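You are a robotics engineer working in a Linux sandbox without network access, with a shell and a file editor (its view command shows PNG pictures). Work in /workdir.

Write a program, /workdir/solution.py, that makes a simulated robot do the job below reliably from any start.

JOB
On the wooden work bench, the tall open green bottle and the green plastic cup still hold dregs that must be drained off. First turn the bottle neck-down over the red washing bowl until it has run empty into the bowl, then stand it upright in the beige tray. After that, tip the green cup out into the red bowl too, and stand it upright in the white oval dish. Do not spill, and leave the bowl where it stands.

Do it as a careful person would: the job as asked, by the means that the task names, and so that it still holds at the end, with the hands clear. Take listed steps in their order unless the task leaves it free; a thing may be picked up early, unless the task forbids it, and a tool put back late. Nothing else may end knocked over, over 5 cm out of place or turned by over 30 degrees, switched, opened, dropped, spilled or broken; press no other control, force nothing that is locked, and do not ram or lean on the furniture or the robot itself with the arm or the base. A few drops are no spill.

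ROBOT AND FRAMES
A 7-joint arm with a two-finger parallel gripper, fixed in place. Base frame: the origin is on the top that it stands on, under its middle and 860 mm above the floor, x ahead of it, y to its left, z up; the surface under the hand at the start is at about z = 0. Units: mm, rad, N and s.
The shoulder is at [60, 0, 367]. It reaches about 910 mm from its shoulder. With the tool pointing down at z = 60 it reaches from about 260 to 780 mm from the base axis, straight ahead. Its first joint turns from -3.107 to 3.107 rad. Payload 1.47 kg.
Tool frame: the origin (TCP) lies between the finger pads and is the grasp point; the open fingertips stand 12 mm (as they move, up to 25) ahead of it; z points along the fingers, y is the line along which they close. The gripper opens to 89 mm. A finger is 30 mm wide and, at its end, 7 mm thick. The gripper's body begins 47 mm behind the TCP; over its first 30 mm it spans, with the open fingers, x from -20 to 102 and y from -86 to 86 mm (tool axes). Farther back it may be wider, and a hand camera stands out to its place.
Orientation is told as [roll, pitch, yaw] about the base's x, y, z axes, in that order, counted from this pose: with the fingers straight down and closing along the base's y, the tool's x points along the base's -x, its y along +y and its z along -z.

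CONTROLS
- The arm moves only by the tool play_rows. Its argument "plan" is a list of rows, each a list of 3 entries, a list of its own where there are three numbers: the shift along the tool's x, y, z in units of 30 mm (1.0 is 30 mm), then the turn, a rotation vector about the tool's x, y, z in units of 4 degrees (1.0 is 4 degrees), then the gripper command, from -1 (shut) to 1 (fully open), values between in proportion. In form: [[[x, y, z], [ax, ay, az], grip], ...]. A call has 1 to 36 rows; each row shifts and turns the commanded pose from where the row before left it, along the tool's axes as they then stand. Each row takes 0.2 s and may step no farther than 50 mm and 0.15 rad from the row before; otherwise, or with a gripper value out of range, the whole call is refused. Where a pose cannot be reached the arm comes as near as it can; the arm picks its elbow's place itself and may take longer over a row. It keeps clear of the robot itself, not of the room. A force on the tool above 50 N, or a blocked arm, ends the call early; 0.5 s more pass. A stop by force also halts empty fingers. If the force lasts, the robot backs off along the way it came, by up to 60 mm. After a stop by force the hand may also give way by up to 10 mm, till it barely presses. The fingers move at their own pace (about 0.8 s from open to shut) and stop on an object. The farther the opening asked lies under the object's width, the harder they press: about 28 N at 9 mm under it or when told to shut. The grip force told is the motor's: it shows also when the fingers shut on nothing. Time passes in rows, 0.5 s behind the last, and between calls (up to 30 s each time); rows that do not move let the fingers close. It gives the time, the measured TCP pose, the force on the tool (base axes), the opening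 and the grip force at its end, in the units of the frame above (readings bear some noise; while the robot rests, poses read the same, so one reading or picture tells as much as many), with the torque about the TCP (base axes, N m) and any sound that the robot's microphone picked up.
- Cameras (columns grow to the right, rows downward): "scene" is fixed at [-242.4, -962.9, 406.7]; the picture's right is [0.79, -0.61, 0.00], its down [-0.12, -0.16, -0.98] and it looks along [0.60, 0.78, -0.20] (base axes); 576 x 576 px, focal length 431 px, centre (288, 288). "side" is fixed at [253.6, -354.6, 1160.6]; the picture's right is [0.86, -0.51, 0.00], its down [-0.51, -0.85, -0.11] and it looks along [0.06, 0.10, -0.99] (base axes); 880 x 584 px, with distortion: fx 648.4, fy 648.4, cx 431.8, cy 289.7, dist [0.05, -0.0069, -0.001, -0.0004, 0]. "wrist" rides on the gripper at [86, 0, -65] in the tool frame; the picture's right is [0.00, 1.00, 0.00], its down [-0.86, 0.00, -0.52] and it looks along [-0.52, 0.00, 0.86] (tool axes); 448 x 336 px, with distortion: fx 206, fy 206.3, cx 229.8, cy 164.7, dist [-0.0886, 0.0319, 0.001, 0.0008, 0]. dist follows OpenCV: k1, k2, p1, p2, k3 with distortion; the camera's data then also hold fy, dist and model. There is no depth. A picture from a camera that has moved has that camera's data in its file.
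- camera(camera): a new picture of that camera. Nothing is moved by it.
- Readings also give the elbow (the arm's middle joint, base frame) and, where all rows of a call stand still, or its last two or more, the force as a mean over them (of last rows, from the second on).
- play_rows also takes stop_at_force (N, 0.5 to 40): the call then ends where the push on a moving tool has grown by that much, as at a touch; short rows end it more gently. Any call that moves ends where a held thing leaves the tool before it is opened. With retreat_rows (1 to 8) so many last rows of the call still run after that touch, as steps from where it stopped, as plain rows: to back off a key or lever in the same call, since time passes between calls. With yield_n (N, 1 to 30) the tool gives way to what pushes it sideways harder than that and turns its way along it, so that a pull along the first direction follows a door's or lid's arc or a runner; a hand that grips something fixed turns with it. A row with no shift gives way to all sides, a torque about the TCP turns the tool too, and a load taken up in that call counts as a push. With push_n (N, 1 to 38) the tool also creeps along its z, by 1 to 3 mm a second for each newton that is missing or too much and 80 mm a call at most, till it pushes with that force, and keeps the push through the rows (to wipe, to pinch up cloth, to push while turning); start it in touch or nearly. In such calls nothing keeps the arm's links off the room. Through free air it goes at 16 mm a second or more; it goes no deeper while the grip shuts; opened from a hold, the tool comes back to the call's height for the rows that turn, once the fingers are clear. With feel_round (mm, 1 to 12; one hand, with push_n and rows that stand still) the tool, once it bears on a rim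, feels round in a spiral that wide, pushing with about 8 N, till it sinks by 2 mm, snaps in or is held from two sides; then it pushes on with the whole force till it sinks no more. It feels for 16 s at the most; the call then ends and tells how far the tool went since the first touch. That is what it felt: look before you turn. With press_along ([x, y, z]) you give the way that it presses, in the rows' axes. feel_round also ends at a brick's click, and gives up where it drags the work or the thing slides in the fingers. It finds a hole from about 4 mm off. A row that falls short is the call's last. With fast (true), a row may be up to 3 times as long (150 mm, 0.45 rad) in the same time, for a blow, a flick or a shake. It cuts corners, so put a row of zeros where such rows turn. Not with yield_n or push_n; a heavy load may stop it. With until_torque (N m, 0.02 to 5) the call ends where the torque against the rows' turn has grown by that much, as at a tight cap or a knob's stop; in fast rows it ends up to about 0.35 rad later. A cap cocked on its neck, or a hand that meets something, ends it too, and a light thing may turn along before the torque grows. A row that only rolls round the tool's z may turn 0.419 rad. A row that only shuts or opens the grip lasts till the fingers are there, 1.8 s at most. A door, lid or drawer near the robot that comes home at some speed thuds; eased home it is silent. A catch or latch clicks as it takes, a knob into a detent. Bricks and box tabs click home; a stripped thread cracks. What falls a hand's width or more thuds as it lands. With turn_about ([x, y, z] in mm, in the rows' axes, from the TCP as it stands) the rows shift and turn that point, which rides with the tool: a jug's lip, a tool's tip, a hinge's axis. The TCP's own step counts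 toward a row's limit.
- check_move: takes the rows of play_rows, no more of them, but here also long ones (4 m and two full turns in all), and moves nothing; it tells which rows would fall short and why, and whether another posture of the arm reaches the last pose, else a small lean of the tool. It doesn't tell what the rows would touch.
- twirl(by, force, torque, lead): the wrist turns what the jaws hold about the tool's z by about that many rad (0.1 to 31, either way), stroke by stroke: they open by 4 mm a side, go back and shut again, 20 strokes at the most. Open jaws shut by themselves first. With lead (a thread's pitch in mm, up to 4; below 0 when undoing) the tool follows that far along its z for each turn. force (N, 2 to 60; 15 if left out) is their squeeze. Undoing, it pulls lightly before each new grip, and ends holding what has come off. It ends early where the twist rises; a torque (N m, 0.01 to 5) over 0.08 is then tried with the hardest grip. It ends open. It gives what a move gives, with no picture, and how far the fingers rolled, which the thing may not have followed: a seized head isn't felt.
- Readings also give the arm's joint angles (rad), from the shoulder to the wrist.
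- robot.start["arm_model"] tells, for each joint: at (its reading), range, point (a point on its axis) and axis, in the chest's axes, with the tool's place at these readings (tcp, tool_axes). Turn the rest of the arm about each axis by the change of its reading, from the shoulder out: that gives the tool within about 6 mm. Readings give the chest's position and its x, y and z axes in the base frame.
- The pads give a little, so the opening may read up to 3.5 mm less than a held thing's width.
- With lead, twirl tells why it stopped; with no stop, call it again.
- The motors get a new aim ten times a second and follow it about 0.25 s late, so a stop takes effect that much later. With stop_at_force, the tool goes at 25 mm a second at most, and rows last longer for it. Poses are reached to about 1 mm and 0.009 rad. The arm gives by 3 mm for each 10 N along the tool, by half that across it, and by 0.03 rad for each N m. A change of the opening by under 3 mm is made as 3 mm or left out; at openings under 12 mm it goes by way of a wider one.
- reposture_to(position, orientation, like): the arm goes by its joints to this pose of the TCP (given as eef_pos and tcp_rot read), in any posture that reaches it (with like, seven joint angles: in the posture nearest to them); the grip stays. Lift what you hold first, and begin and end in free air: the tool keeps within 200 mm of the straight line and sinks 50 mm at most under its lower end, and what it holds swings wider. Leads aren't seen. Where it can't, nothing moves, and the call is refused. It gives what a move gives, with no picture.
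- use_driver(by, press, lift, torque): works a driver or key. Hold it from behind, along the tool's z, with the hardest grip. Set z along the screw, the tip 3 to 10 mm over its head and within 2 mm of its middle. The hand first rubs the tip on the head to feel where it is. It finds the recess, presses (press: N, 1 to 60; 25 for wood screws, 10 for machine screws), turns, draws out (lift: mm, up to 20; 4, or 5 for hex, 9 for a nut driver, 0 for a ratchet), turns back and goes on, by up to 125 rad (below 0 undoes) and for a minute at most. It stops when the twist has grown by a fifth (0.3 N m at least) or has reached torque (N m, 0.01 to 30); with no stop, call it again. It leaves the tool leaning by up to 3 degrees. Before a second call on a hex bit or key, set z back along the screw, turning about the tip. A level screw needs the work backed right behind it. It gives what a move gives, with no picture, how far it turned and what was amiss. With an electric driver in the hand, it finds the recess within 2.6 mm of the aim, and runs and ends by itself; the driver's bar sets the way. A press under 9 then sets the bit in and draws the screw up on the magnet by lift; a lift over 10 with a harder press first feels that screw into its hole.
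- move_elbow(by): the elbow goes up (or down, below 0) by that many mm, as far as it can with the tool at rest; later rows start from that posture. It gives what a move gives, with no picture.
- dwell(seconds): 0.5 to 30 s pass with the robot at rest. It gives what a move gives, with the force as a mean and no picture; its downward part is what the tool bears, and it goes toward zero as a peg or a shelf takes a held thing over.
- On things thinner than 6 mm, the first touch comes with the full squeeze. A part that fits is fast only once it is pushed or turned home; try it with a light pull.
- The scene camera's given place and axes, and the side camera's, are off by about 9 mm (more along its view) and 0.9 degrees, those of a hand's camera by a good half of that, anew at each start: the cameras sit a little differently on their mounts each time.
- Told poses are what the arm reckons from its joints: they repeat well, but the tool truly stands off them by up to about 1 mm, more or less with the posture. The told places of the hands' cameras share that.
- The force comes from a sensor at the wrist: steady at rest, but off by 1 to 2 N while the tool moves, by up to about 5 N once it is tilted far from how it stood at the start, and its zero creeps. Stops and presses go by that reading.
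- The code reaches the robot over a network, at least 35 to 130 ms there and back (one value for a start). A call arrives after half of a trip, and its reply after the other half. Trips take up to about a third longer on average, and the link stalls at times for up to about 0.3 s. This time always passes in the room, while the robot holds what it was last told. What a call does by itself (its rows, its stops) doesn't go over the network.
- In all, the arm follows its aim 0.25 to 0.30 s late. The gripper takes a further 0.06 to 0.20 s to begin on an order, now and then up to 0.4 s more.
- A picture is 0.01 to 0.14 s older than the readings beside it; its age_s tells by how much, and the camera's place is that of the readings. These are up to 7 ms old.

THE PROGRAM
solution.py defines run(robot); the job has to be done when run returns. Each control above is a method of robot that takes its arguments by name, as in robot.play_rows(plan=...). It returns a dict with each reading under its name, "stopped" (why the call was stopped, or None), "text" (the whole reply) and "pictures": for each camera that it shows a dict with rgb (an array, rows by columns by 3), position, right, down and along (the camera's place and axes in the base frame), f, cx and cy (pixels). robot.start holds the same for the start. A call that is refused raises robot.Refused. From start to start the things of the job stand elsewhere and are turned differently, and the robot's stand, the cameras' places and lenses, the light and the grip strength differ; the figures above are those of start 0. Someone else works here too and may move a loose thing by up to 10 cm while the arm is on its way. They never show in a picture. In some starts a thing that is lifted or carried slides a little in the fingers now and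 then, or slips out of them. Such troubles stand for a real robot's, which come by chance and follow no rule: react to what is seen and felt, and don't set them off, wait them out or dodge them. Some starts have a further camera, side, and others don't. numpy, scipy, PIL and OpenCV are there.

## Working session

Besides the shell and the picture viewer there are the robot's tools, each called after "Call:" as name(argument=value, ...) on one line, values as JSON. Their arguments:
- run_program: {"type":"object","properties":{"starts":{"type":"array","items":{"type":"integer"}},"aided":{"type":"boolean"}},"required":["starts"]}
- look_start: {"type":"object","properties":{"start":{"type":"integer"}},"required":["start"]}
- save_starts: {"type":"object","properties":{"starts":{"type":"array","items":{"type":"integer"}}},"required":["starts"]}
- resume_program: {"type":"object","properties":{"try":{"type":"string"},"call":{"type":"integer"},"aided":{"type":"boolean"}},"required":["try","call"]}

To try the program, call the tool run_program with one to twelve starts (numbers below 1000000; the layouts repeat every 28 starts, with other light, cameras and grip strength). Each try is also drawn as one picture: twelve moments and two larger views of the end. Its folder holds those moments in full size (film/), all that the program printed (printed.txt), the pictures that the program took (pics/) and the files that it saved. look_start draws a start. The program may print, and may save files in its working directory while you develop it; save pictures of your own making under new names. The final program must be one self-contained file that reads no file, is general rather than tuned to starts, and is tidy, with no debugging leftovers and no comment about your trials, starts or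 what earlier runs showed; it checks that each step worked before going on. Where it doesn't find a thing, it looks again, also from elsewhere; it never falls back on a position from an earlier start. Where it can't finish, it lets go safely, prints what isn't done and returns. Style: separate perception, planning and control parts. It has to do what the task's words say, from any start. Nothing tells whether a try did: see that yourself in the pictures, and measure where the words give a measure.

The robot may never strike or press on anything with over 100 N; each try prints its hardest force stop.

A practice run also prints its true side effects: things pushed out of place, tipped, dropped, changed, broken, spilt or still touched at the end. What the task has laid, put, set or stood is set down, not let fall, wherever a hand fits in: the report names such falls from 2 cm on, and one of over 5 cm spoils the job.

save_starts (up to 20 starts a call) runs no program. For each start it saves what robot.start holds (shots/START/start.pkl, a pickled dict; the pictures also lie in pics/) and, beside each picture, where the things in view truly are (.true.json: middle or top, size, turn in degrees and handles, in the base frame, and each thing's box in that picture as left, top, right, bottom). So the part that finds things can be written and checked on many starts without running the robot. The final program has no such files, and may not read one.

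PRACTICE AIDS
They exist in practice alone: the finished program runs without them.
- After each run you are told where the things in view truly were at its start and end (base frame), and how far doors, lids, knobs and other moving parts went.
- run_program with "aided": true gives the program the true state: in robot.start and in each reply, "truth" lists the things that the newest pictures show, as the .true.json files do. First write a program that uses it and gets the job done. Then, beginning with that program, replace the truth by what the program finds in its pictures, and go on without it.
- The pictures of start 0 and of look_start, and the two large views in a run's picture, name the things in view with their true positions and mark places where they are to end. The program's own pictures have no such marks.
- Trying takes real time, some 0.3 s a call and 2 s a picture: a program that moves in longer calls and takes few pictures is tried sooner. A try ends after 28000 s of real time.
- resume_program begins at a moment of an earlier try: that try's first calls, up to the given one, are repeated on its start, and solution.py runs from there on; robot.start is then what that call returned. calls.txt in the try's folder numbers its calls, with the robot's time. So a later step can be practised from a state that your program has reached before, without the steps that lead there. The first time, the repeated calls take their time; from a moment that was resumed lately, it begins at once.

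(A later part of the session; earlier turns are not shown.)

```bash
cd /workdir; cat parts/3_arm.py parts/4_perception.py
```

```text
# ======================================================================================
# The arm's model
# ======================================================================================

SHOULDER = np.array([60.0, 0.0, 367.0])
HAND_CAMERA = transform(np.array([[0, 1, 0], [-0.856, 0, -0.517], [-0.517, 0, 0.856]]).T,
                        [86.0, 0.0, -65.0])
FINGERS_SIDEWAYS = np.array([[0.0, 0.0, 1.0], [0.0, -1.0, 0.0], [1.0, 0.0, 0.0]])
FULL_OPENING = 89.0
HAND = 7

# Capsules (link, end, end, radius). Links 1 to 6 are given in the base frame with all joints
# at zero, the hand in the tool frame.
CAPSULES = [
    (1, (60, 0, 310), (60, 68, 320), 49), (1, (60, 68, 367), (60, 68, 367), 49),
    (2, (60, 68, 420), (60, 68, 485), 49), (2, (60, 10, 490), (60, 0, 560), 48),
    (3, (70, 5, 600), (112, 22, 660), 48),
    (4, (112, -60, 660), (35, -60, 735), 49), (4, (35, -5, 735), (35, 0, 810), 47),
    (5, (35, 0, 850), (35, -44, 915), 45), (5, (35, -48, 958), (35, -48, 1002), 45),
    (6, (35, 16, 1002), (-36, 0, 1000), 49), (6, (0, 0, 1030), (-41, 0, 1045), 43),
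    (6, (-41, 0, 1085), (-41, 0, 1085), 42),
    (HAND, (0, -17, -130), (0, -17, -97), 40), (HAND, (0, 17, -130), (0, 17, -97), 40),
    (HAND, (0, -32, -68), (0, 32, -68), 25), (HAND, (-38, 0, -110), (-38, 0, -88), 27),
    (HAND, (45, 0, -113), (68, 0, -98), 12), (HAND, (93, 0, -77), (93, 0, -77), 21),
    (HAND, (0, -66, -63), (0, -66, -63), 23), (HAND, (0, 66, -63), (0, 66, -63), 23),
    (HAND, (0, -53, -36), (0, -46, 2), 17), (HAND, (0, 53, -36), (0, 46, 2), 17),
]
# The stand: the plate's corners, and upright posts (x, y, radius, height).
PLATE = np.array([[-138.0, -138.0, 0.0], [142.0, 218.0, 102.0]])
COLUMN = (60.0, 0.0, 56.0, 300.0)
MAST = (-100.0, 170.0, 40.0, 1200.0)


class Arm:
    """Kinematics and a ball model of the arm, for many postures at once."""

    def __init__(self, start):
        model = start["arm_model"]
        chest = np.array(start["chest position"]).round()
        tool = transform(Rotation.from_matrix(np.array(model["tool_axes"]).T).as_matrix(),
                         chest + model["tcp"])
        undo, twists = np.eye(4), []
        for angle, point, axis in zip(model["at"], model["point"], model["axis"]):
            point = apply(undo, (chest + point)[None])[0]
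            axis = undo[:3, :3] @ unit(np.array(axis))
            twist = np.zeros((4, 4))
            twist[:3, :3], twist[:3, 3] = np.cross(np.eye(3), axis), np.cross(point, axis)
            twists.append(twist)
            undo = self._spin(twist, np.array(-angle)) @ undo
        self.twists, self.tool_at_zero = np.array(twists), undo @ tool
        self.axes = self.twists[:, [2, 0, 1], [1, 2, 0]]
        self.points = np.cross(self.axes, self.twists[:, :3, 3])
        self.range = np.array(model["range"])
        self.limits = self.range + [0.07, -0.07]
        self.limits[3] = 0.62, 3.0  # the elbow neither stretched nor quite folded
        balls = []
        for link, first, last, radius in CAPSULES:
            count = 1 + int(np.ceil(np.linalg.norm(np.subtract(last, first)) / (1.1 * radius)))
            balls += [(link, *centre, radius) for centre in np.linspace(first, last, count)]
        balls = np.array(balls)
        self.links, self.centres, self.radii = balls[:, 0].astype(int), balls[:, 1:4], balls[:, 4]

    @staticmethod
    def _spin(twist, angles):
        angles = angles[..., None, None]
        return np.eye(4) + np.sin(angles) * twist + (1 - np.cos(angles)) * (twist @ twist)

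    def frames(self, joints):
        """Poses of links 1 to 6 (against the zero posture) and of the tool."""
        frames = [self._spin(self.twists[0], joints[..., 0])]
        for i in range(1, 7):
            frames.append(frames[-1] @ self._spin(self.twists[i], joints[..., i]))
        frames[-1] = frames[-1] @ self.tool_at_zero
        return frames

    def tool(self, joints):
        return self.frames(joints)[-1]

    def balls(self, joints):
        return np.concatenate([apply(frame, self.centres[self.links == i + 1])
                               for i, frame in enumerate(self.frames(joints))], -2)

    def _error(self, tool, goals):
        spin = rotation_vector(goals[..., :3, :3] @ np.swapaxes(tool[..., :3, :3], -1, -2))
        return np.concatenate([(goals[..., :3, 3] - tool[..., :3, 3]) / 400.0, spin], -1)

    def step(self, joints, goals, damping=1e-4):
        """The least change of the joints that takes the tool to nearby goals."""
        frames = self.frames(joints)
        carriers = np.stack([frames[0]] + frames[:-1], -3)
        axes = (carriers[..., :3, :3] @ self.axes[..., None])[..., 0]
        points = (carriers[..., :3, :3] @ self.points[..., None])[..., 0] + carriers[..., :3, 3]
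        levers = frames[-1][..., None, :3, 3] - points
        columns = np.concatenate([np.cross(axes, levers) / 400.0, axes], -1)
        square = np.swapaxes(columns, -1, -2) @ columns + damping * np.eye(6)
        return (columns @ np.linalg.solve(square, self._error(frames[-1], goals)[..., None]))[..., 0]

    def reaches(self, joints, goals):
        return np.abs(self._error(self.tool(joints), goals)).max(-1) < 0.003

    def solve(self, joints, goals, rounds=30):
        """Postures for the goals, from these first guesses, and which of them succeeded."""
        for _ in range(rounds):
            step = self.step(joints, goals, 3e-3)
            step *= np.minimum(1.0, 0.5 / (np.abs(step).max(-1, keepdims=True) + 1e-9))
            joints = np.clip(joints + step, *self.limits.T)
        return joints, self.reaches(joints, goals)

    def guesses(self, goals, random):
        """Random elbow-up postures that face the goals."""
        joints = random.uniform([-1.3, -0.7, -0.5, 1.0, -3.0, -1.4, -3.0],
                                [1.3, 1.1, 0.5, 2.6, 3.0, 2.2, 3.0], (len(goals), 7))
        joints[:, 2] -= joints[:, 0]
        joints[:, 0] += bearing(goals[:, :3, 3] - SHOULDER)
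        return np.clip(joints, *self.limits.T)

    def slack(self, joints):
        """How far the joint nearest to a limit is from it."""
        return np.minimum(joints - self.limits[:, 0], self.limits[:, 1] - joints).min(-1)


# ======================================================================================
# Perception
# ======================================================================================

CAMERAS = ("wrist", "scene", "side")
WOOD = np.array([0.19, -0.33, 4.9])  # log red / green, log blue / green, log brightness
BALL = 1.08 * unit(np.array([way for way in itertools.product((-1, 0, 1), repeat=3) if any(way)]))


def ramp(value, low, high):
    return np.clip((value - low) / (high - low), 0.0, 1.0)


def sample(image, pixels, outside=0.0):
    """Values of an image at pixel places (rows x columns x 2)."""
    pixels = np.clip(pixels, -100, 5000).astype(np.float32)
    return cv2.remap(image, pixels[..., 0], pixels[..., 1], cv2.INTER_LINEAR,
                     borderValue=(outside,) * 3)


def corners(xs, ys, zs):
    return np.array(list(itertools.product(xs, ys, zs)), float)


class View:
    """One picture, freed of its lens distortion, and where the robot itself is in it."""

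    def __init__(self, camera, picture, body):
        self.camera, self.body = camera, body
        axes = np.array([picture[name] for name in ("right", "down", "along")], float).T
        self.told = transform(Rotation.from_matrix(axes).as_matrix(), picture["position"])
        self.pose = self.told
        self.focal = np.array([picture["f"], picture.get("fy", picture["f"])], float)
        self.centre = np.array([picture["cx"], picture["cy"]], float) - 0.5
        lens = np.r_[np.c_[np.diag(self.focal), self.centre], [UP]]
        rgb = np.asarray(picture["rgb"], np.float32)
        self.size = rgb.shape[1::-1]
        maps = cv2.initUndistortRectifyMap(lens, np.array(picture.get("dist", [0.0] * 5), float),
                                           None, lens, self.size, cv2.CV_32FC1)
        self.rgb = cv2.remap(rgb, *maps, cv2.INTER_CUBIC, borderMode=cv2.BORDER_REPLICATE).clip(0, 255)
        self.blank = ((np.minimum(*maps) < 1) | (maps[0] > self.size[0] - 2)
                      | (maps[1] > self.size[1] - (16 if camera == "wrist" else 2)))
        logs = np.log(cv2.GaussianBlur(self.rgb, (0, 0), 0.6) + 4.0)
        self.tones = np.dstack([logs[..., 0] - logs[..., 1], logs[..., 2] - logs[..., 1], logs.mean(-1)])
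        self.rate_colours(WOOD)

    def rate_colours(self, wood):
        """Rates every pixel for each colour, given how the bench's wood comes out."""
        red, blue, light = np.moveaxis(self.tones - wood + [*WOOD[:2], 0.0], -1, 0).astype(np.float32)
        brown = (ramp(red, 0.06, 0.11) * ramp(red, 0.45, 0.35) * ramp(blue, -0.85, -0.7)
                 * ramp(blue + red, 0.1, 0.0) * ramp(light, -1.7, -1.3))
        ridge = cv2.morphologyEx(light, cv2.MORPH_TOPHAT, np.ones((7, 7), np.uint8))
        self.colours = {
            "wood": brown * ramp(red - blue, 0.3, 0.44),
            "beige": brown * ramp(red - blue, 0.22, 0.32),
            "rim": brown * ramp(red - blue, 0.22, 0.32) * ramp(ridge, 0.04, 0.14),
            "green": ramp(red, 0.02, -0.15) * ramp(blue, -0.08, -0.22),
            "red": ramp(red, 0.35, 0.55) * ramp(blue, -0.75, -0.55),
            "white": (ramp(red - blue, 0.32, 0.16) * ramp(red, -0.12, -0.04) * ramp(light, -0.6, -0.2)),
        }

    def project(self, points):
        """Pixel places and depths of points."""
        local = (points - self.pose[:3, 3]) @ self.pose[:3, :3]
        depth = local[..., 2]
        pixels = local[..., :2] / np.maximum(depth, 1.0)[..., None] * self.focal + self.centre
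        return np.where(depth[..., None] > 1.0, pixels, -1e4), depth

    def depth_map(self, pieces, margin=2):
        """Rough depth of the nearest of these convex pieces at each pixel."""
        depths = np.full(self.size[::-1], 1e5, np.float32)
        drawn = [self.project(piece) for piece in pieces]
        for pixels, depth in sorted(drawn, key=lambda part: -part[1].mean()):
            if (depth > 5.0).sum() >= 3:
                hull = cv2.convexHull(np.clip(pixels[depth > 5.0], -9e3, 9e3).round().astype(np.int32))
                cv2.fillConvexPoly(depths, hull, float(max(depth.mean(), 1.0)))
        depths[self.blank] = 0.0
        return cv2.erode(depths, np.ones((2 * margin + 1,) * 2, np.uint8))

    def look_up(self, image, points, cover):
        """Values at points (rows x columns x 3), and whether nothing in `cover` hides them."""
        pixels, depth = self.project(points)
        return sample(image, pixels), sample(cover, pixels) > np.maximum(depth - 15.0, 1.0)

    def line_bearings(self):
        """How much straight edge runs each way (in degrees, 0 to 179), if taken to be level."""
        grey = self.rgb.mean(-1).astype(np.uint8)
        lines = cv2.createLineSegmentDetector().detect(grey)[0].reshape(-1, 2, 2)
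        rays = np.dstack([(lines - self.centre) / self.focal, np.ones((len(lines), 2))])
        planes = np.cross(rays[:, 0], rays[:, 1]) @ self.pose[:3, :3].T
        lengths, slant = np.linalg.norm(planes, axis=1), np.abs(unit(planes)[:, 2])
        degrees = np.degrees(bearing(planes) + np.pi / 2).round().astype(int) % 180
        counts = np.bincount(degrees, lengths * ((slant > 0.1) & (slant < 0.97) & (lengths > 0.04)), 180)
        return ndimage.gaussian_filter1d(counts, 1.5, mode="wrap")


def robot_pieces(arm, joints, opening, from_hand):
    """Convex pieces that cover the robot, as the hand's camera or another one sees it."""
    pieces = [corners(*PLATE.T)]
    pieces += [corners((x - r, x + r), (y - r, y + r), (z, z + 100))
               for x, y, r, top in (COLUMN, MAST) for z in np.arange(100, top, 100)]
    pieces += [centre + radius * BALL for centre, radius, link in
               zip(arm.balls(joints), arm.radii, arm.links) if link < (6 if from_hand else HAND + 1)]
    if from_hand:
        half = opening / 2
        for side in (-1, 1):
            finger = np.r_[corners((-16, 17), (half - 2, half + 10), (27 - 0.146 * opening,)),
                           corners((-16, 17), (half - 2, half + 18), (-28,))]
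            knuckle = corners((-16, 20), (half - 2, 0.5 * half + 55), (-30, -60))
            pieces += [apply(arm.tool(joints), piece * [1, side, 1]) for piece in (finger, knuckle)]
    return pieces


def outline(view, shape, pose):
    """Points on a thing's outline (in its own frame) and the outward directions in the picture."""
    points, normals = [], []
    pieces = [shape.ring(-1)] if shape.colour == "rim" else shape.pieces()
    hulls = []
    for piece in pieces:
        pixels, depth = view.project(apply(pose, piece))
        piece, pixels = piece[depth > 20.0], pixels[depth > 20.0]
        if len(piece) < 12:
            continue
        order = cv2.convexHull(pixels.astype(np.float32), returnPoints=False)[:, 0]
        order = np.r_[order, order[0]]
        steps = np.diff(pixels[order], axis=0)
        length = np.r_[0.0, np.cumsum(np.linalg.norm(steps, axis=1) + 1e-9)]
        stops = np.arange(1.0, length[-1], max(3.0, length[-1] / 140))
        points.append(np.stack([np.interp(stops, length, part) for part in piece[order].T], -1))
        normals.append(unit(steps[np.searchsorted(length, stops) - 1] @ [[0, -1], [1, 0]]))
        hulls.append((pixels[order[:-1]], unit(steps @ [[0, -1], [1, 0]])))
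    points, normals = np.concatenate(points + [np.zeros((0, 3))]), np.concatenate(normals + [np.zeros((0, 2))])
    pixels = view.project(apply(pose, points))[0]
    outer = np.ones(len(points), bool)
    for starts, sides in hulls:
        outer &= (pixels @ sides.T - (starts * sides).sum(-1)).max(-1) > -0.05
    return points[outer], normals[outer]


@dataclass
class Edges:
    """Where the edges of one thing were found in one view."""
    points: np.ndarray    # in the thing's frame
    normals: np.ndarray
    pixels: np.ndarray
    strength: np.ndarray  # 0 where no edge was found


def find_edges(view, name, pose, cover, reach):
    """Seeks the thing's edges across its expected outline, up to `reach` mm from it."""
    shape = SHAPES[name]
    points, normals = outline(view, shape, pose)
    pixels, depth = view.project(apply(pose, points))
    if len(points):
        seen = sample(cover, pixels[None])[0] > depth - 15.0
        points, normals, pixels, depth = points[seen], normals[seen], pixels[seen], depth[seen]
    if not len(points):
        return Edges(points, normals, pixels, depth)
    scale = view.focal[0] / np.median(depth)
    span = float(np.clip(reach * scale, 2.0, 40.0))
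    offsets = np.arange(-np.ceil(span) - 5, np.ceil(span) + 5.1, 0.5)
    lines = pixels[:, None] + offsets[:, None] * normals[:, None]
    hidden = ndimage.maximum_filter1d(sample(cover, lines) < depth[:, None] - 15.0, 5, axis=1)
    if shape.colour == "rim":
        light = sample(view.tones, lines)[..., 2]
        width = int(np.clip(12.0 * scale, 4, 10))
< truncated lines 288-349 >
...se = view.told @ self.poses[view.camera]

    def cover(self, view, but=None):
        """Depth map of all that may hide a thing."""
        return view.depth_map(view.body + [
            apply(self.poses[name], piece) for name in SHAPES if name in self.poses and name != but
            for piece in SHAPES[name].pieces()])

    def fitted(self, views, names, reaches):
        """The belief after matching outlines, and for each thing (share matched, points seen)."""
        self.aim(views)
        covers = {(view, name): self.cover(view, name) for view in views for name in names}
        prior, change = np.linalg.inv(self.covariance), np.zeros(len(self.covariance))
        belief = self
        for reach in reaches:
            edges = {(view, name): find_edges(view, name, belief.poses[name], cover, reach)
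                     for (view, name), cover in covers.items()}
            for slack in (reach / 2, reach / 4, reach / 8):
                weight, pull, tally = belief._evidence(edges, slack)
                change = change + np.linalg.solve(prior + weight, pull - prior @ change)
                belief = Belief({key: nudged(pose, change[self.slot(key)])
                                 for key, pose in self.poses.items()}, np.linalg.inv(prior + weight))
                belief.aim(views)
        return belief, {name: (tally[name][0] / max(tally[name][1], 1), tally[name][1]) for name in names}

    def _evidence(self, edges, slack):
        """Normal equations for moving the outlines onto the edges."""
        weight, pull = np.zeros_like(self.covariance), np.zeros(len(self.covariance))
        tally = {name: np.zeros(2) for _, name in edges}
        for (view, name), found in edges.items():
            if not len(found.points):
                continue
            placed = inverse(view.pose) @ self.poses[name]
            local = apply(placed, found.points)
            depth = np.maximum(local[:, 2:], 10.0)
            miss = ((found.pixels - view.centre - local[:, :2] / depth * view.focal) * found.normals).sum(1)
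            across = found.normals * view.focal / depth
            slope = np.c_[across, -(across * local[:, :2]).sum(1) / depth[:, 0]]
            own = slope @ placed[:3, :3]
            rows = np.zeros((len(miss), len(pull)))
            rows[:, self.slot(view.camera)] = -np.c_[slope, np.cross(local, slope)]
            rows[:, self.slot(name)] = np.c_[own, np.cross(found.points, own)]
            scale = view.focal[0] / depth[:, 0]
            noise = np.hypot(0.4, scale * (2.0 if name == "tray" else 0.5))
            agreement = found.strength / (1 + (miss / (1.5 * noise + slack * scale)) ** 2) ** 2
            trust = agreement / noise ** 2 * min(0.5, 20.0 / len(miss))
            weight += rows.T @ (rows * trust[:, None])
            pull += rows.T @ (miss * trust)
            tally[name] += (found.strength * (np.abs(miss) < 1.0 + 1.5 * noise)).sum(), len(miss)
        return weight, pull, tally


def candidates(views, belief, name, middle, radius, count=3, cell=4.0):
    """Standing poses near a place at which the views show the thing's colour in its shape."""
    shape = SHAPES[name]
    belief.aim(views)
    axis = np.arange(-radius - 130.0, radius + 131.0, cell)
    xs, ys = np.meshgrid(middle[0] + axis, middle[1] + axis)
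    covers = [belief.cover(view, name) for view in views]
    yaws = [0.0] if shape.round or name == "bottle" else np.arange(0, np.pi, np.pi / 30)
    scores, levels = np.zeros((len(yaws),) + xs.shape, np.float32), {}
    for index, grow, weight in shape.probes:
        if index not in levels:
            points = np.dstack([xs, ys, np.full(xs.shape, shape.rings[index][0] + middle[2])])
            total, seen = 0.0, 0.3
            for view, cover in zip(views, covers):
                value, visible = view.look_up(view.colours[shape.colour], points, cover)
                total, seen = total + value * visible, seen + visible
            levels[index] = cv2.GaussianBlur((total / seen).astype(np.float32), (0, 0), 0.7)
        for score, yaw in zip(scores, yaws):
            ring = (shape.ring(index, 120, grow) @ turn(2, yaw).T / cell).round().astype(int)
            half = np.abs(ring[:, :2]).max()
            kernel = np.zeros((2 * half + 1,) * 2, np.float32)
            np.add.at(kernel, (half + ring[:, 1], half + ring[:, 0]), weight / len(ring))
            score += cv2.filter2D(levels[index], -1, kernel, borderType=cv2.BORDER_CONSTANT)
    best, poses = scores.max(0) * (np.hypot(xs - middle[0], ys - middle[1]) < radius), []
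    while len(poses) < count and best.max() > 0.12:
        at = np.unravel_index(best.argmax(), best.shape)
        poses.append(standing(xs[at], ys[at], yaws[scores[:, at[0], at[1]].argmax()], middle[2]))
        best[np.hypot(xs - xs[at], ys - ys[at]) < 45.0] = 0.0
    return poses


class Clutter:
    """All else that stands on the bench: what is left after carving out each clear line of sight."""

    CELL = 7.0
    LOW = np.array([-350.0, -350.0, 0.0])
    LEVELS = np.arange(3.0, 430.0, CELL)

    def __init__(self, views, belief, scene):
        self.axes = np.array([scene.along, scene.back, UP])
        along, back = np.meshgrid(np.arange(self.LOW[0], 1250, self.CELL),
                                  np.arange(self.LOW[1], 560, self.CELL), indexing="ij")
        self.ground = scene.place(along, back, self.LEVELS[0])
        belief.aim(views)
        wooden, seen = 0.0, 1.0
        for view in views:
            wood, visible = view.look_up(view.colours["wood"], self.ground[70:180], belief.cover(view))
            wooden, seen = wooden + (wood * visible).sum(0), seen + visible.sum(0)
        self.front = back[0][(back[0] < -30) & (wooden / seen < 0.55)].max(initial=self.LOW[1])
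        unknown = back > self.front + 25.0
        for name, pose in scene.things.items():
            unknown &= block_distance(self.ground, pose, SHAPES[name].blocks[0]) > 12.0
        flat = self.ground[..., :2]
        unknown &= ((flat < PLATE[0, :2] - 25) | (flat > PLATE[1, :2] + 25)).any(-1)
        self.solid = unknown[..., None] & (self.LEVELS < TALLEST)
        self.carve(views, belief)

    def carve(self, views, belief):
        belief.aim(views)
        sights = [self._sight(view, belief) for view in views]
        self.solid[self._free(sights, self.ground, 0.0)] = False
        left = self.solid[..., 0].copy()
        columns = self.ground[left][:, None] + (self.LEVELS[self.LEVELS < TALLEST, None] - 3.0) * UP
        free = np.concatenate([self._free(sights, part, 0.5 * self.CELL)
                               for part in np.array_split(columns, 4)])
        self.solid[left, :free.shape[1]] &= np.logical_and.accumulate(~free, axis=1)
        self.field = (self.CELL * ndimage.distance_transform_edt(~self.solid)).astype(np.float32)

    @staticmethod
    def _sight(view, belief):
        """For each pixel, how deep it lies in wood or in a known thing, and how far off that is."""
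        clear = cv2.medianBlur(view.colours["wood"], 3) > 0.35
        depths = np.full(clear.shape, 1e5, np.float32)
        for name, shape in SHAPES.items():
            if name in belief.poses and shape.colour != "rim":
                own = view.depth_map([apply(belief.poses[name], piece) for piece in shape.pieces()], 1)
                colour = view.colours[shape.colour] + (name == "bottle") * view.colours["white"]
                shown = (cv2.dilate(colour, np.ones((5, 5), np.uint8)) > 0.5) & (own < 1e5) & ~clear
                clear, depths = clear | shown, np.where(shown, own, depths)
        clear &= view.depth_map(view.body, 0) > 250.0
        return view, cv2.distanceTransform(clear.astype(np.uint8), cv2.DIST_L2, 5), depths

    @staticmethod
    def _free(sights, points, radius):
        free = np.zeros(points.shape[:-1], bool)
        for view, inside, depths in sights:
            pixels, depth = view.project(points)
            needed = 1.5 + radius * view.focal[0] / np.maximum(depth, 1.0)
            free |= (sample(inside, pixels) > needed) & (depth < sample(depths, pixels))
        return free

    def distance(self, points):
        cells = ((points @ self.axes.T - self.LOW) / self.CELL + 0.5).astype(int)
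        cells = np.clip(cells, 0, np.array(self.field.shape) - 1)
        near = self.field[cells[..., 0], cells[..., 1], cells[..., 2]] - 0.5 * self.CELL
        return np.maximum(near, points[..., 2] - TALLEST)


class Observer:
    """Keeps the scene up to date from pictures."""

    STANDING = np.array([25.0, 25.0, 0.7, 0.002, 0.002, 0.5])
    SETTLED = np.array([4.0, 4.0, 2.0, 0.03, 0.03, 0.08])
    DRIFT = np.array([1.5, 1.5, 0.1, 0.0005, 0.0005, 0.015])
    SLIDE = np.array([7.0, 0.8, 5.0, 0.012, 0.08, 0.012])  # in the tool's axes
    GOOD_MATCH = 0.55
    FEWEST_POINTS = 25

    def __init__(self, arm):
        self.arm, self.scene, self.belief = arm, Scene(), Belief.initial()
        self.wood = dict.fromkeys(CAMERAS, WOOD)
        self.matches = {}

    def view(self, camera, picture, joints, opening):
        view = View(camera, picture, robot_pieces(self.arm, joints, opening, camera == "wrist"))
        if self.scene.wall_known:
            self._balance(view)
        return view

    def _tones(self, view, backs):
        """Tones of the bench's level in a strip."""
        points = self.scene.place(*np.meshgrid(np.arange(100.0, 950.0, 8.0), backs))
        tones, visible = view.look_up(view.tones, points, view.depth_map(view.body))
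        return tones[visible]

    def _balance(self, view, backs=np.arange(-50.0, 200.0, 8.0)):
        """Takes the bench's wood as the measure of the camera's colours."""
        tones = self._tones(view, backs)
        tones = tones[(np.abs(tones[:, :2] - WOOD[:2] - [0.04, -0.1]) < [0.18, 0.3]).all(1)]
        if len(tones) > 150:
            self.wood[view.camera] = np.median(tones, 0)
        view.rate_colours(self.wood[view.camera])

    def find_bench(self, views):
        """The bench runs as most straight edges do, and from the robot towards the bowl."""
        counts = sum(view.line_bearings() for view in views)
        ways = np.argmax(counts[:90] + counts[90:]) + 90 * np.arange(4)
        if self.locate("bowl", views, np.array([200.0, 0.0, 0.0]), 900.0):
            merit = heading(np.radians(ways)) @ self.scene.things["bowl"][:3, 3]
        else:
            merit = counts[ways % 180] * np.cos(np.radians(ways))
        self.scene.along = heading(np.radians(ways[np.argmax(merit)]))
        self.scene.back = np.cross(UP, self.scene.along)

    def find_wall(self, views):
        """The robot stands near the bench's front edge, so the wood goes on towards the wall."""
        wooden, seen = np.zeros(2), np.full(2, 200.0)
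        for view in views:
            self._balance(view, np.arange(-50.0, 51.0, 5.0))
            for index, side in enumerate((1, -1)):
                tones = self._tones(view, side * np.arange(130.0, 240.0, 8.0)) - self.wood[view.camera]
                weight = 1.0 if view.camera == "scene" else 4.0
                wooden[index] += weight * (np.abs(tones[:, 0] - tones[:, 1]) < 0.09).sum()
                seen[index] += weight * len(tones)
        self.shares = wooden / seen
        if np.argmax(wooden / seen):
            self.scene.back = -self.scene.back
        self.scene.wall_known = True
        for view in views:
            self._balance(view)

    def _adopt(self, belief):
        self.belief = belief
        self.scene.things = {name: belief.poses[name] for name in SHAPES if name in belief.poses}

    def locate(self, name, views, middle, radius, spread=STANDING):
        """Seeks a thing afresh within a radius of a place."""
        best, most = None, 0.0
        for guess in candidates(views, self.belief, name, middle, radius):
            for yaw in np.arange(4 if name == "bottle" else 1) * np.pi / 4:
                belief = self.belief.assuming(name, guess @ standing(0, 0, yaw), spread)
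                belief, matches = belief.fitted(views, [name], (25.0, 12.0, 6.0, 4.0))
                share, count = matches[name]
                if share > self.GOOD_MATCH and count >= self.FEWEST_POINTS and share ** 3 * count > most:
                    best, most = belief, share ** 3 * count
            if most and name == "bottle":
                break
        if best:
            self._adopt(best)
        return best is not None

    def survey(self, views):
        """Finds all the things, and maps the rest. Tells which were not found."""
        self._adopt(Belief.initial())
        for name in SHAPES:
            self.locate(name, views, self.scene.place(520.0, 80.0), 560.0)
        belief = Belief.initial()
        for name, pose in self.scene.things.items():
            belief = belief.assuming(name, pose, self.STANDING)
        belief, self.matches = belief.fitted(views, list(self.scene.things), (25.0, 12.0, 6.0, 4.0))
        self._adopt(belief)
        self.scene.clutter = Clutter(views, self.belief, self.scene)
        return [name for name in SHAPES if name not in self.scene.things]

    def follow(self, name, views):
        """Checks a standing thing. Tells how far it has moved, or None if it is not to be found."""
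        before = self.belief.poses[name]
        belief, matches = self.belief.loosened(name, self.DRIFT).fitted(views, [name], (10.0, 6.0, 4.0))
        share, count = self.matches[name] = matches[name]
        if count < self.FEWEST_POINTS:
            return 0.0
        if share > self.GOOD_MATCH:
            self._adopt(belief)
        elif not self.locate(name, views, before[:3, 3], 150.0):
            return None
        return self.shift(name, before)

    def shift(self, name, before):
        """How far a thing's outline lies from where it did at that pose."""
        now, shape = self.belief.poses[name], SHAPES[name]
        twist = abs(wrap(bearing(now[:3, 0]) - bearing(before[:3, 0]), np.pi)) * (not shape.round)
        return np.linalg.norm(now[:2, 3] - before[:2, 3]) + 0.5 * twist * shape.blocks[0][0]

    def in_hand(self, name, views, tool, grip):
        """The thing's pose in the tool frame, as it may have slid; None if it is not there."""
        back = inverse(grip)
        motions = np.block([[back[:3, :3], np.cross(back[:3, 3], back[:3, :3].T).T],
                            [np.zeros((3, 3)), back[:3, :3]]])
        spread = motions @ np.diag(np.square(self.SLIDE)) @ motions.T
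        belief = self.belief.assuming(name, tool @ grip, spread)
        fitted, matches = belief.fitted(views, [name], (20.0, 12.0, 6.0, 3.0))
        share, count = self.matches[name] = matches[name]
        found = share > self.GOOD_MATCH - 0.1 and count >= self.FEWEST_POINTS
        self._adopt(fitted if found else belief)
        return inverse(tool) @ self.belief.poses[name] if found else None

    def expect(self, name, pose):
        """Notes where the hand has left a thing."""
        self._adopt(self.belief.assuming(name, pose, self.SETTLED))
```

```bash
cd /workdir; sed -n 160,235p parts/4_perception.py; cat parts/5_space.py
```

```text
    span = float(np.clip(reach * scale, 2.0, 40.0))
    offsets = np.arange(-np.ceil(span) - 5, np.ceil(span) + 5.1, 0.5)
    lines = pixels[:, None] + offsets[:, None] * normals[:, None]
    hidden = ndimage.maximum_filter1d(sample(cover, lines) < depth[:, None] - 15.0, 5, axis=1)
    if shape.colour == "rim":
        light = sample(view.tones, lines)[..., 2]
        width = int(np.clip(12.0 * scale, 4, 10))
        sharp = light - 0.5 * (np.roll(light, width, 1) + np.roll(light, -width, 1))
        sharp = np.minimum(sharp, 2.5 * (light - np.maximum(np.roll(light, width, 1),
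                                                            np.roll(light, -width, 1))) + 0.04)
        strength = ramp(sharp, 0.02, 0.08) * sample(view.colours["beige"], lines)
    else:
        colour = sample(view.colours[shape.colour], lines)
        if name == "bottle":
            label = (points[:, 2:] > 25) & (points[:, 2:] < 165)
            colour = np.maximum(colour, label * sample(view.colours["white"], lines))
        mean = ndimage.uniform_filter1d(colour, 5, axis=1)
        strength = ramp(np.roll(mean, 4, 1) - np.roll(mean, -4, 1), 0.15, 0.55)
        rgb = sample(view.rgb, lines)
        sharp = np.linalg.norm(np.roll(rgb, 1, 1) - np.roll(rgb, -1, 1), axis=-1)
    strength = strength * ~hidden * (np.abs(offsets) <= span)
    peaks = (sharp >= np.roll(sharp, 1, 1)) & (sharp > np.roll(sharp, -1, 1))
    merit = peaks * strength * np.sqrt(np.abs(sharp)) * np.exp(-0.8 * (offsets / span) ** 2)
    rows, best = np.arange(len(points)), np.clip(merit.argmax(1), 1, len(offsets) - 2)
    before, at, after = (sharp[rows, best + step] for step in (-1, 0, 1))
    fine = np.clip(0.5 * (after - before) / np.maximum(2 * at - before - after, 1e-6), -1, 1)
    return Edges(points, normals, pixels + (offsets[best] + 0.5 * fine)[:, None] * normals,
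                 (peaks * strength)[rows, best])


@dataclass
class Belief:
    """Poses of the things, mounting errors of the cameras, and their joint uncertainty."""
    poses: dict
    covariance: np.ndarray

    KEYS = CAMERAS + tuple(SHAPES)

    @classmethod
    def slot(cls, key):
        return slice(6 * cls.KEYS.index(key), 6 * cls.KEYS.index(key) + 6)

    @classmethod
    def initial(cls):
        belief = cls({}, np.eye(6 * len(cls.KEYS)))
        for camera in CAMERAS:
            scale = 0.55 if camera == "wrist" else 1.0
            belief = belief.assuming(camera, np.eye(4), scale * np.array([6, 6, 9, 0.011, 0.011, 0.011]))
        return belief

    def assuming(self, key, pose, spread):
        """The same belief, but for a fresh guess at one pose (spread: per axis, or a covariance)."""
        covariance, slot = self.covariance.copy(), self.slot(key)
        covariance[slot], covariance[:, slot] = 0.0, 0.0
        covariance[slot, slot] = np.diag(np.square(spread)) if np.ndim(spread) == 1 else spread
        return Belief({**self.poses, key: pose}, covariance)

    def loosened(self, key, spread):
        covariance = self.covariance.copy()
        covariance[self.slot(key), self.slot(key)] += np.diag(np.square(spread))
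        return Belief(self.poses, covariance)

    def without(self, name):
        poses = {key: pose for key, pose in self.poses.items() if key != name}
        return Belief(poses, self.assuming(name, None, np.ones(6)).covariance)

    def aim(self, views):
        for view in views:
            view.pose = view.told @ self.poses[view.camera]

    def cover(self, view, but=None):
        """Depth map of all that may hide a thing."""
        return view.depth_map(view.body + [
            apply(self.poses[name], piece) for name in SHAPES if name in self.poses and name != but
            for piece in SHAPES[name].pieces()])

# ======================================================================================
# Planning: free space and ways through it
# ======================================================================================

LEAST_ROOM = 8.0
AMPLE_ROOM = 40.0


@dataclass(frozen=True)
class Held:
    """A thing in the hand, with its pose in the tool frame."""
    name: str
    pose: np.ndarray


def carried_balls(name, poses):
    balls = np.array(SHAPES[name].balls, float)
    return apply(poses, balls[:, :3]), balls[:, 3]


def block_distance(points, pose, block):
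    """Signed distance from an upright block with rounded corners."""
    length, width, corner, height = block
    dx, dy = points[..., 0] - pose[0, 3], points[..., 1] - pose[1, 3]
    x = np.abs(dx * pose[0, 0] + dy * pose[1, 0]) - (length - corner)
    y = np.abs(dx * pose[0, 1] + dy * pose[1, 1]) - (width - corner)
    beside = np.hypot(np.maximum(x, 0), np.maximum(y, 0)) + np.minimum(np.maximum(x, y), 0) - corner
    above = points[..., 2] - pose[2, 3] - height
    return (np.hypot(np.maximum(beside, 0), np.maximum(above, 0))
            + np.minimum(np.maximum(beside, above), 0))


class Space:
    """Tells how much room the arm, and what it carries, has in a posture."""

    def __init__(self, arm, scene):
        self.arm, self.scene = arm, scene
        middle, half = PLATE.mean(0), (PLATE[1] - PLATE[0]) / 2
        self.stand = [(standing(middle[0], middle[1], 0.0), (half[0], half[1], 0.0, PLATE[1, 2]))]
        self.stand += [(standing(x, y, 0.0), (r, r, r, top)) for x, y, r, top in (COLUMN, MAST)]
        self.outer = arm.links >= 3
        self.hand = arm.links[self.outer] == HAND
        first, second = arm.links[:, None], arm.links[None]
        camera = (second == HAND) & (arm.centres[None, :, 0] > 60)
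        self.pairs = np.nonzero((second - first >= 3) | (camera & (first == 5)))

    @contextlib.contextmanager
    def supposing(self, name, pose):
        """For a while, has the thing stand at that pose, or nowhere."""
        things = self.scene.things
        self.scene.things = {key: value for key, value in {**things, name: pose}.items() if value is not None}
        try:
            yield
        finally:
            self.scene.things = things

    def _back_limit(self):
        """The wall and its shelves begin somewhere behind the things."""
        depths = [pose[:3, 3] @ self.scene.back for pose in self.scene.things.values()]
        return float(np.clip(max(depths, default=0.0) + 150.0, 320.0, 390.0))

    def _from_room(self, points, bench=True):
        scene = self.scene
        back = points @ scene.back if scene.wall_known else np.abs(points @ scene.back)
        distances = [self._back_limit() + AMPLE_ROOM / 2 - back, back + 620.0,
                     points @ scene.along + 320.0, 1020.0 - points[..., 2]]
        distances += [points[..., 2] + 5.0] * bench
        distances += [block_distance(points, pose, block) for pose, block in self.stand]
        distances.append(scene.clutter.distance(points) if scene.clutter
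                         else points[..., 2] - TALLEST)
        return np.minimum.reduce(distances)

    def _from_things(self, points, names):
        return np.minimum.reduce([np.full(points.shape[:-1], np.inf)] + [
            block_distance(points, self.scene.things[name], block)
            for name in names for block in SHAPES[name].blocks])

    def distance(self, points, bench=True):
        return np.minimum(self._from_room(points, bench), self._from_things(points, self.scene.things))

    def room(self, joints, touched=None, carried=None, grips=None):
        """Least clearance. The hand may touch one thing, or carry one at the poses `grips`."""
        arm = self.arm
        balls = arm.balls(joints)
        others = [name for name in self.scene.things if name not in (touched, carried)]
        points, radii = balls[..., self.outer, :], arm.radii[self.outer]
        distance = np.minimum(self._from_room(points), self._from_things(points, others))
        if touched in self.scene.things:
            distance[..., ~self.hand] = np.minimum(
                distance[..., ~self.hand], self._from_things(points[..., ~self.hand, :], [touched]))
        room = (distance - radii).min(-1)
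        apart = self._between(balls, balls) - arm.radii[:, None] - arm.radii
        room = np.minimum(room, apart[..., self.pairs[0], self.pairs[1]].min(-1))
        if carried:
            points, radii = carried_balls(carried, arm.tool(joints) @ grips)
            inner = arm.links < 6
            own = (self._between(points, balls[..., inner, :]) - arm.radii[inner]).min(-1)
            distance = np.minimum.reduce([self._from_room(points), self._from_things(points, others), own])
            room = np.minimum(room, (distance - radii).min(-1))
        return room

    @staticmethod
    def _between(first, second):
        first, second = first.astype(np.float32), second.astype(np.float32)
        squares = (first ** 2).sum(-1)[..., None] + (second ** 2).sum(-1)[..., None, :]
        return np.sqrt(np.maximum(squares - 2 * first @ np.swapaxes(second, -1, -2), 0))


def tightness(room):
    """Cost of having little room."""
    return 4.0 * np.maximum(1.0 - room / AMPLE_ROOM, 0.0) ** 2


def joint_distance(first, second):
    return np.linalg.norm((first - second) * [1.0, 1.2, 0.8, 1.0, 0.5, 0.5, 0.3], axis=-1)


class Router:
    """Finds ways between postures, as straight lines in joint space."""

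    def __init__(self, space, random):
        self.space, self.arm, self.random = space, space.arm, random

    def route(self, first, last, held=None):
        """Postures to pass through, or None. What is held stays about upright."""
        def room(joints):
            if held is None:
                return self.space.room(joints)
            upright = lean(self.arm.tool(joints) @ held.pose) < max(0.3, first_lean + 0.1)
            return np.where(upright, self.space.room(joints, None, held.name, held.pose), -100.0)

        def clear(starts, ends):
            starts, ends = (np.array(part) for part in np.broadcast_arrays(starts, ends))
            counts = 2 + np.ceil(joint_distance(starts, ends) / 0.045).astype(int)
            good = np.ones(len(starts), bool)
            for stride in (6, 1):
                line, step = np.nonzero(good[:, None] & (
                    np.arange(0, counts.max(initial=0), stride) < counts[:, None]))
                part = (step * stride / (counts[line] - 1))[:, None]
                joints = starts[line] + part * (ends[line] - starts[line])
                need = np.minimum.reduce([np.full(len(joints), margin)] + [
                    own - 3.0 + 40.0 * joint_distance(joints, end) for end, own in tips])
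                good[line[room(joints) < need]] = False
            return good

        first_lean = 0.0 if held is None else lean(self.arm.tool(first) @ held.pose)
        tips = [(end, room(end[None])[0]) for end in (first, last)]
        for margin, spread in ((30.0, 0.5), (30.0, 0.9), (22.0, 0.9), (15.0, 1.4)):
            if clear(first[None], last[None])[0]:
                return [last]
            vias = self._vias(first, last, spread, held)
            vias = vias[room(vias) > margin + 10.0]
            vias = vias[np.argsort(joint_distance(first, vias) + joint_distance(vias, last))[:160]]
            early, late = clear(first, vias), clear(vias, last)
            if (early & late).any():
                return [vias[np.argmax(early & late)], last]
            i, j = combinations(np.nonzero(early)[0], np.nonzero(late)[0])
            length = (joint_distance(first, vias[i]) + joint_distance(vias[i], vias[j])
                      + joint_distance(vias[j], last))
            order = np.argsort(length)[:200]
            good = order[clear(vias[i[order]], vias[j[order]])]
            if len(good):
                return [vias[i[good[0]]], vias[j[good[0]]], last]
        return None

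    def _vias(self, first, last, spread, held, count=900):
        """Random postures between two, and postures with the tool raised above either."""
        part = np.clip(self.random.uniform(-0.25, 1.25, (count, 1)), 0.0, 1.0)
        line = first + part * (last - first)
        scatter = spread * self.random.uniform(0.1, 1.0, (count, 1))
        vias = np.clip(line + scatter * self.random.normal(size=(count, 7)), *self.arm.limits.T)
        goals = shifted(self.arm.tool(line), [0, 0, 130] + 90 * self.random.normal(size=(count, 3)))
        if held is not None:
            axes = (goals @ held.pose)[:, :3, 2]
            righting = unit(np.cross(axes, UP)) * np.arccos(np.clip(axes[:, 2:], -1, 1))
            goals[:, :3, :3] = Rotation.from_rotvec(righting).as_matrix() @ goals[:, :3, :3]
        raised, reached = self.arm.solve(0.7 * line + 0.3 * vias, goals, 15)
        return raised[reached] if held is not None else np.r_[vias[::2], raised[reached]]

    def to_view(self, joints, target, eye, spin=None):
        """A route to a posture in which the hand camera sees the target from near `eye`."""
        count = 1200
        eyes = eye + self.random.normal(size=(count, 3)) * self.random.uniform(5, 70, (count, 1))
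        along = unit(target - eyes)
        spins = self.random.uniform(-np.pi, np.pi, count)
        right = unit(np.cross(along, heading(spins)))
        cameras = np.stack([right, np.cross(along, right), along], -1) @ turn(0, -0.17)
        goals = transform(cameras, eyes) @ inverse(HAND_CAMERA)
        guesses = self.arm.guesses(goals, self.random)
        guesses[::2] = joints
        postures, reached = self.arm.solve(guesses, goals)
        room = self.space.room(postures)
        cost = (np.linalg.norm(eyes - eye, axis=1) / 60.0 + 0.5 * joint_distance(joints, postures)
                + 2.0 * tightness(room) + 3.0 * np.maximum(0.25 - self.arm.slack(postures), 0))
        if spin is not None:
            cost += 0.8 * np.abs(wrap(spins - spin))
        usable = np.nonzero(reached & (room > 25.0))[0]
        for index in usable[np.argsort(cost[usable])[:4]]:
            route = self.route(joints, postures[index])
            if route:
                return route
        return None
```

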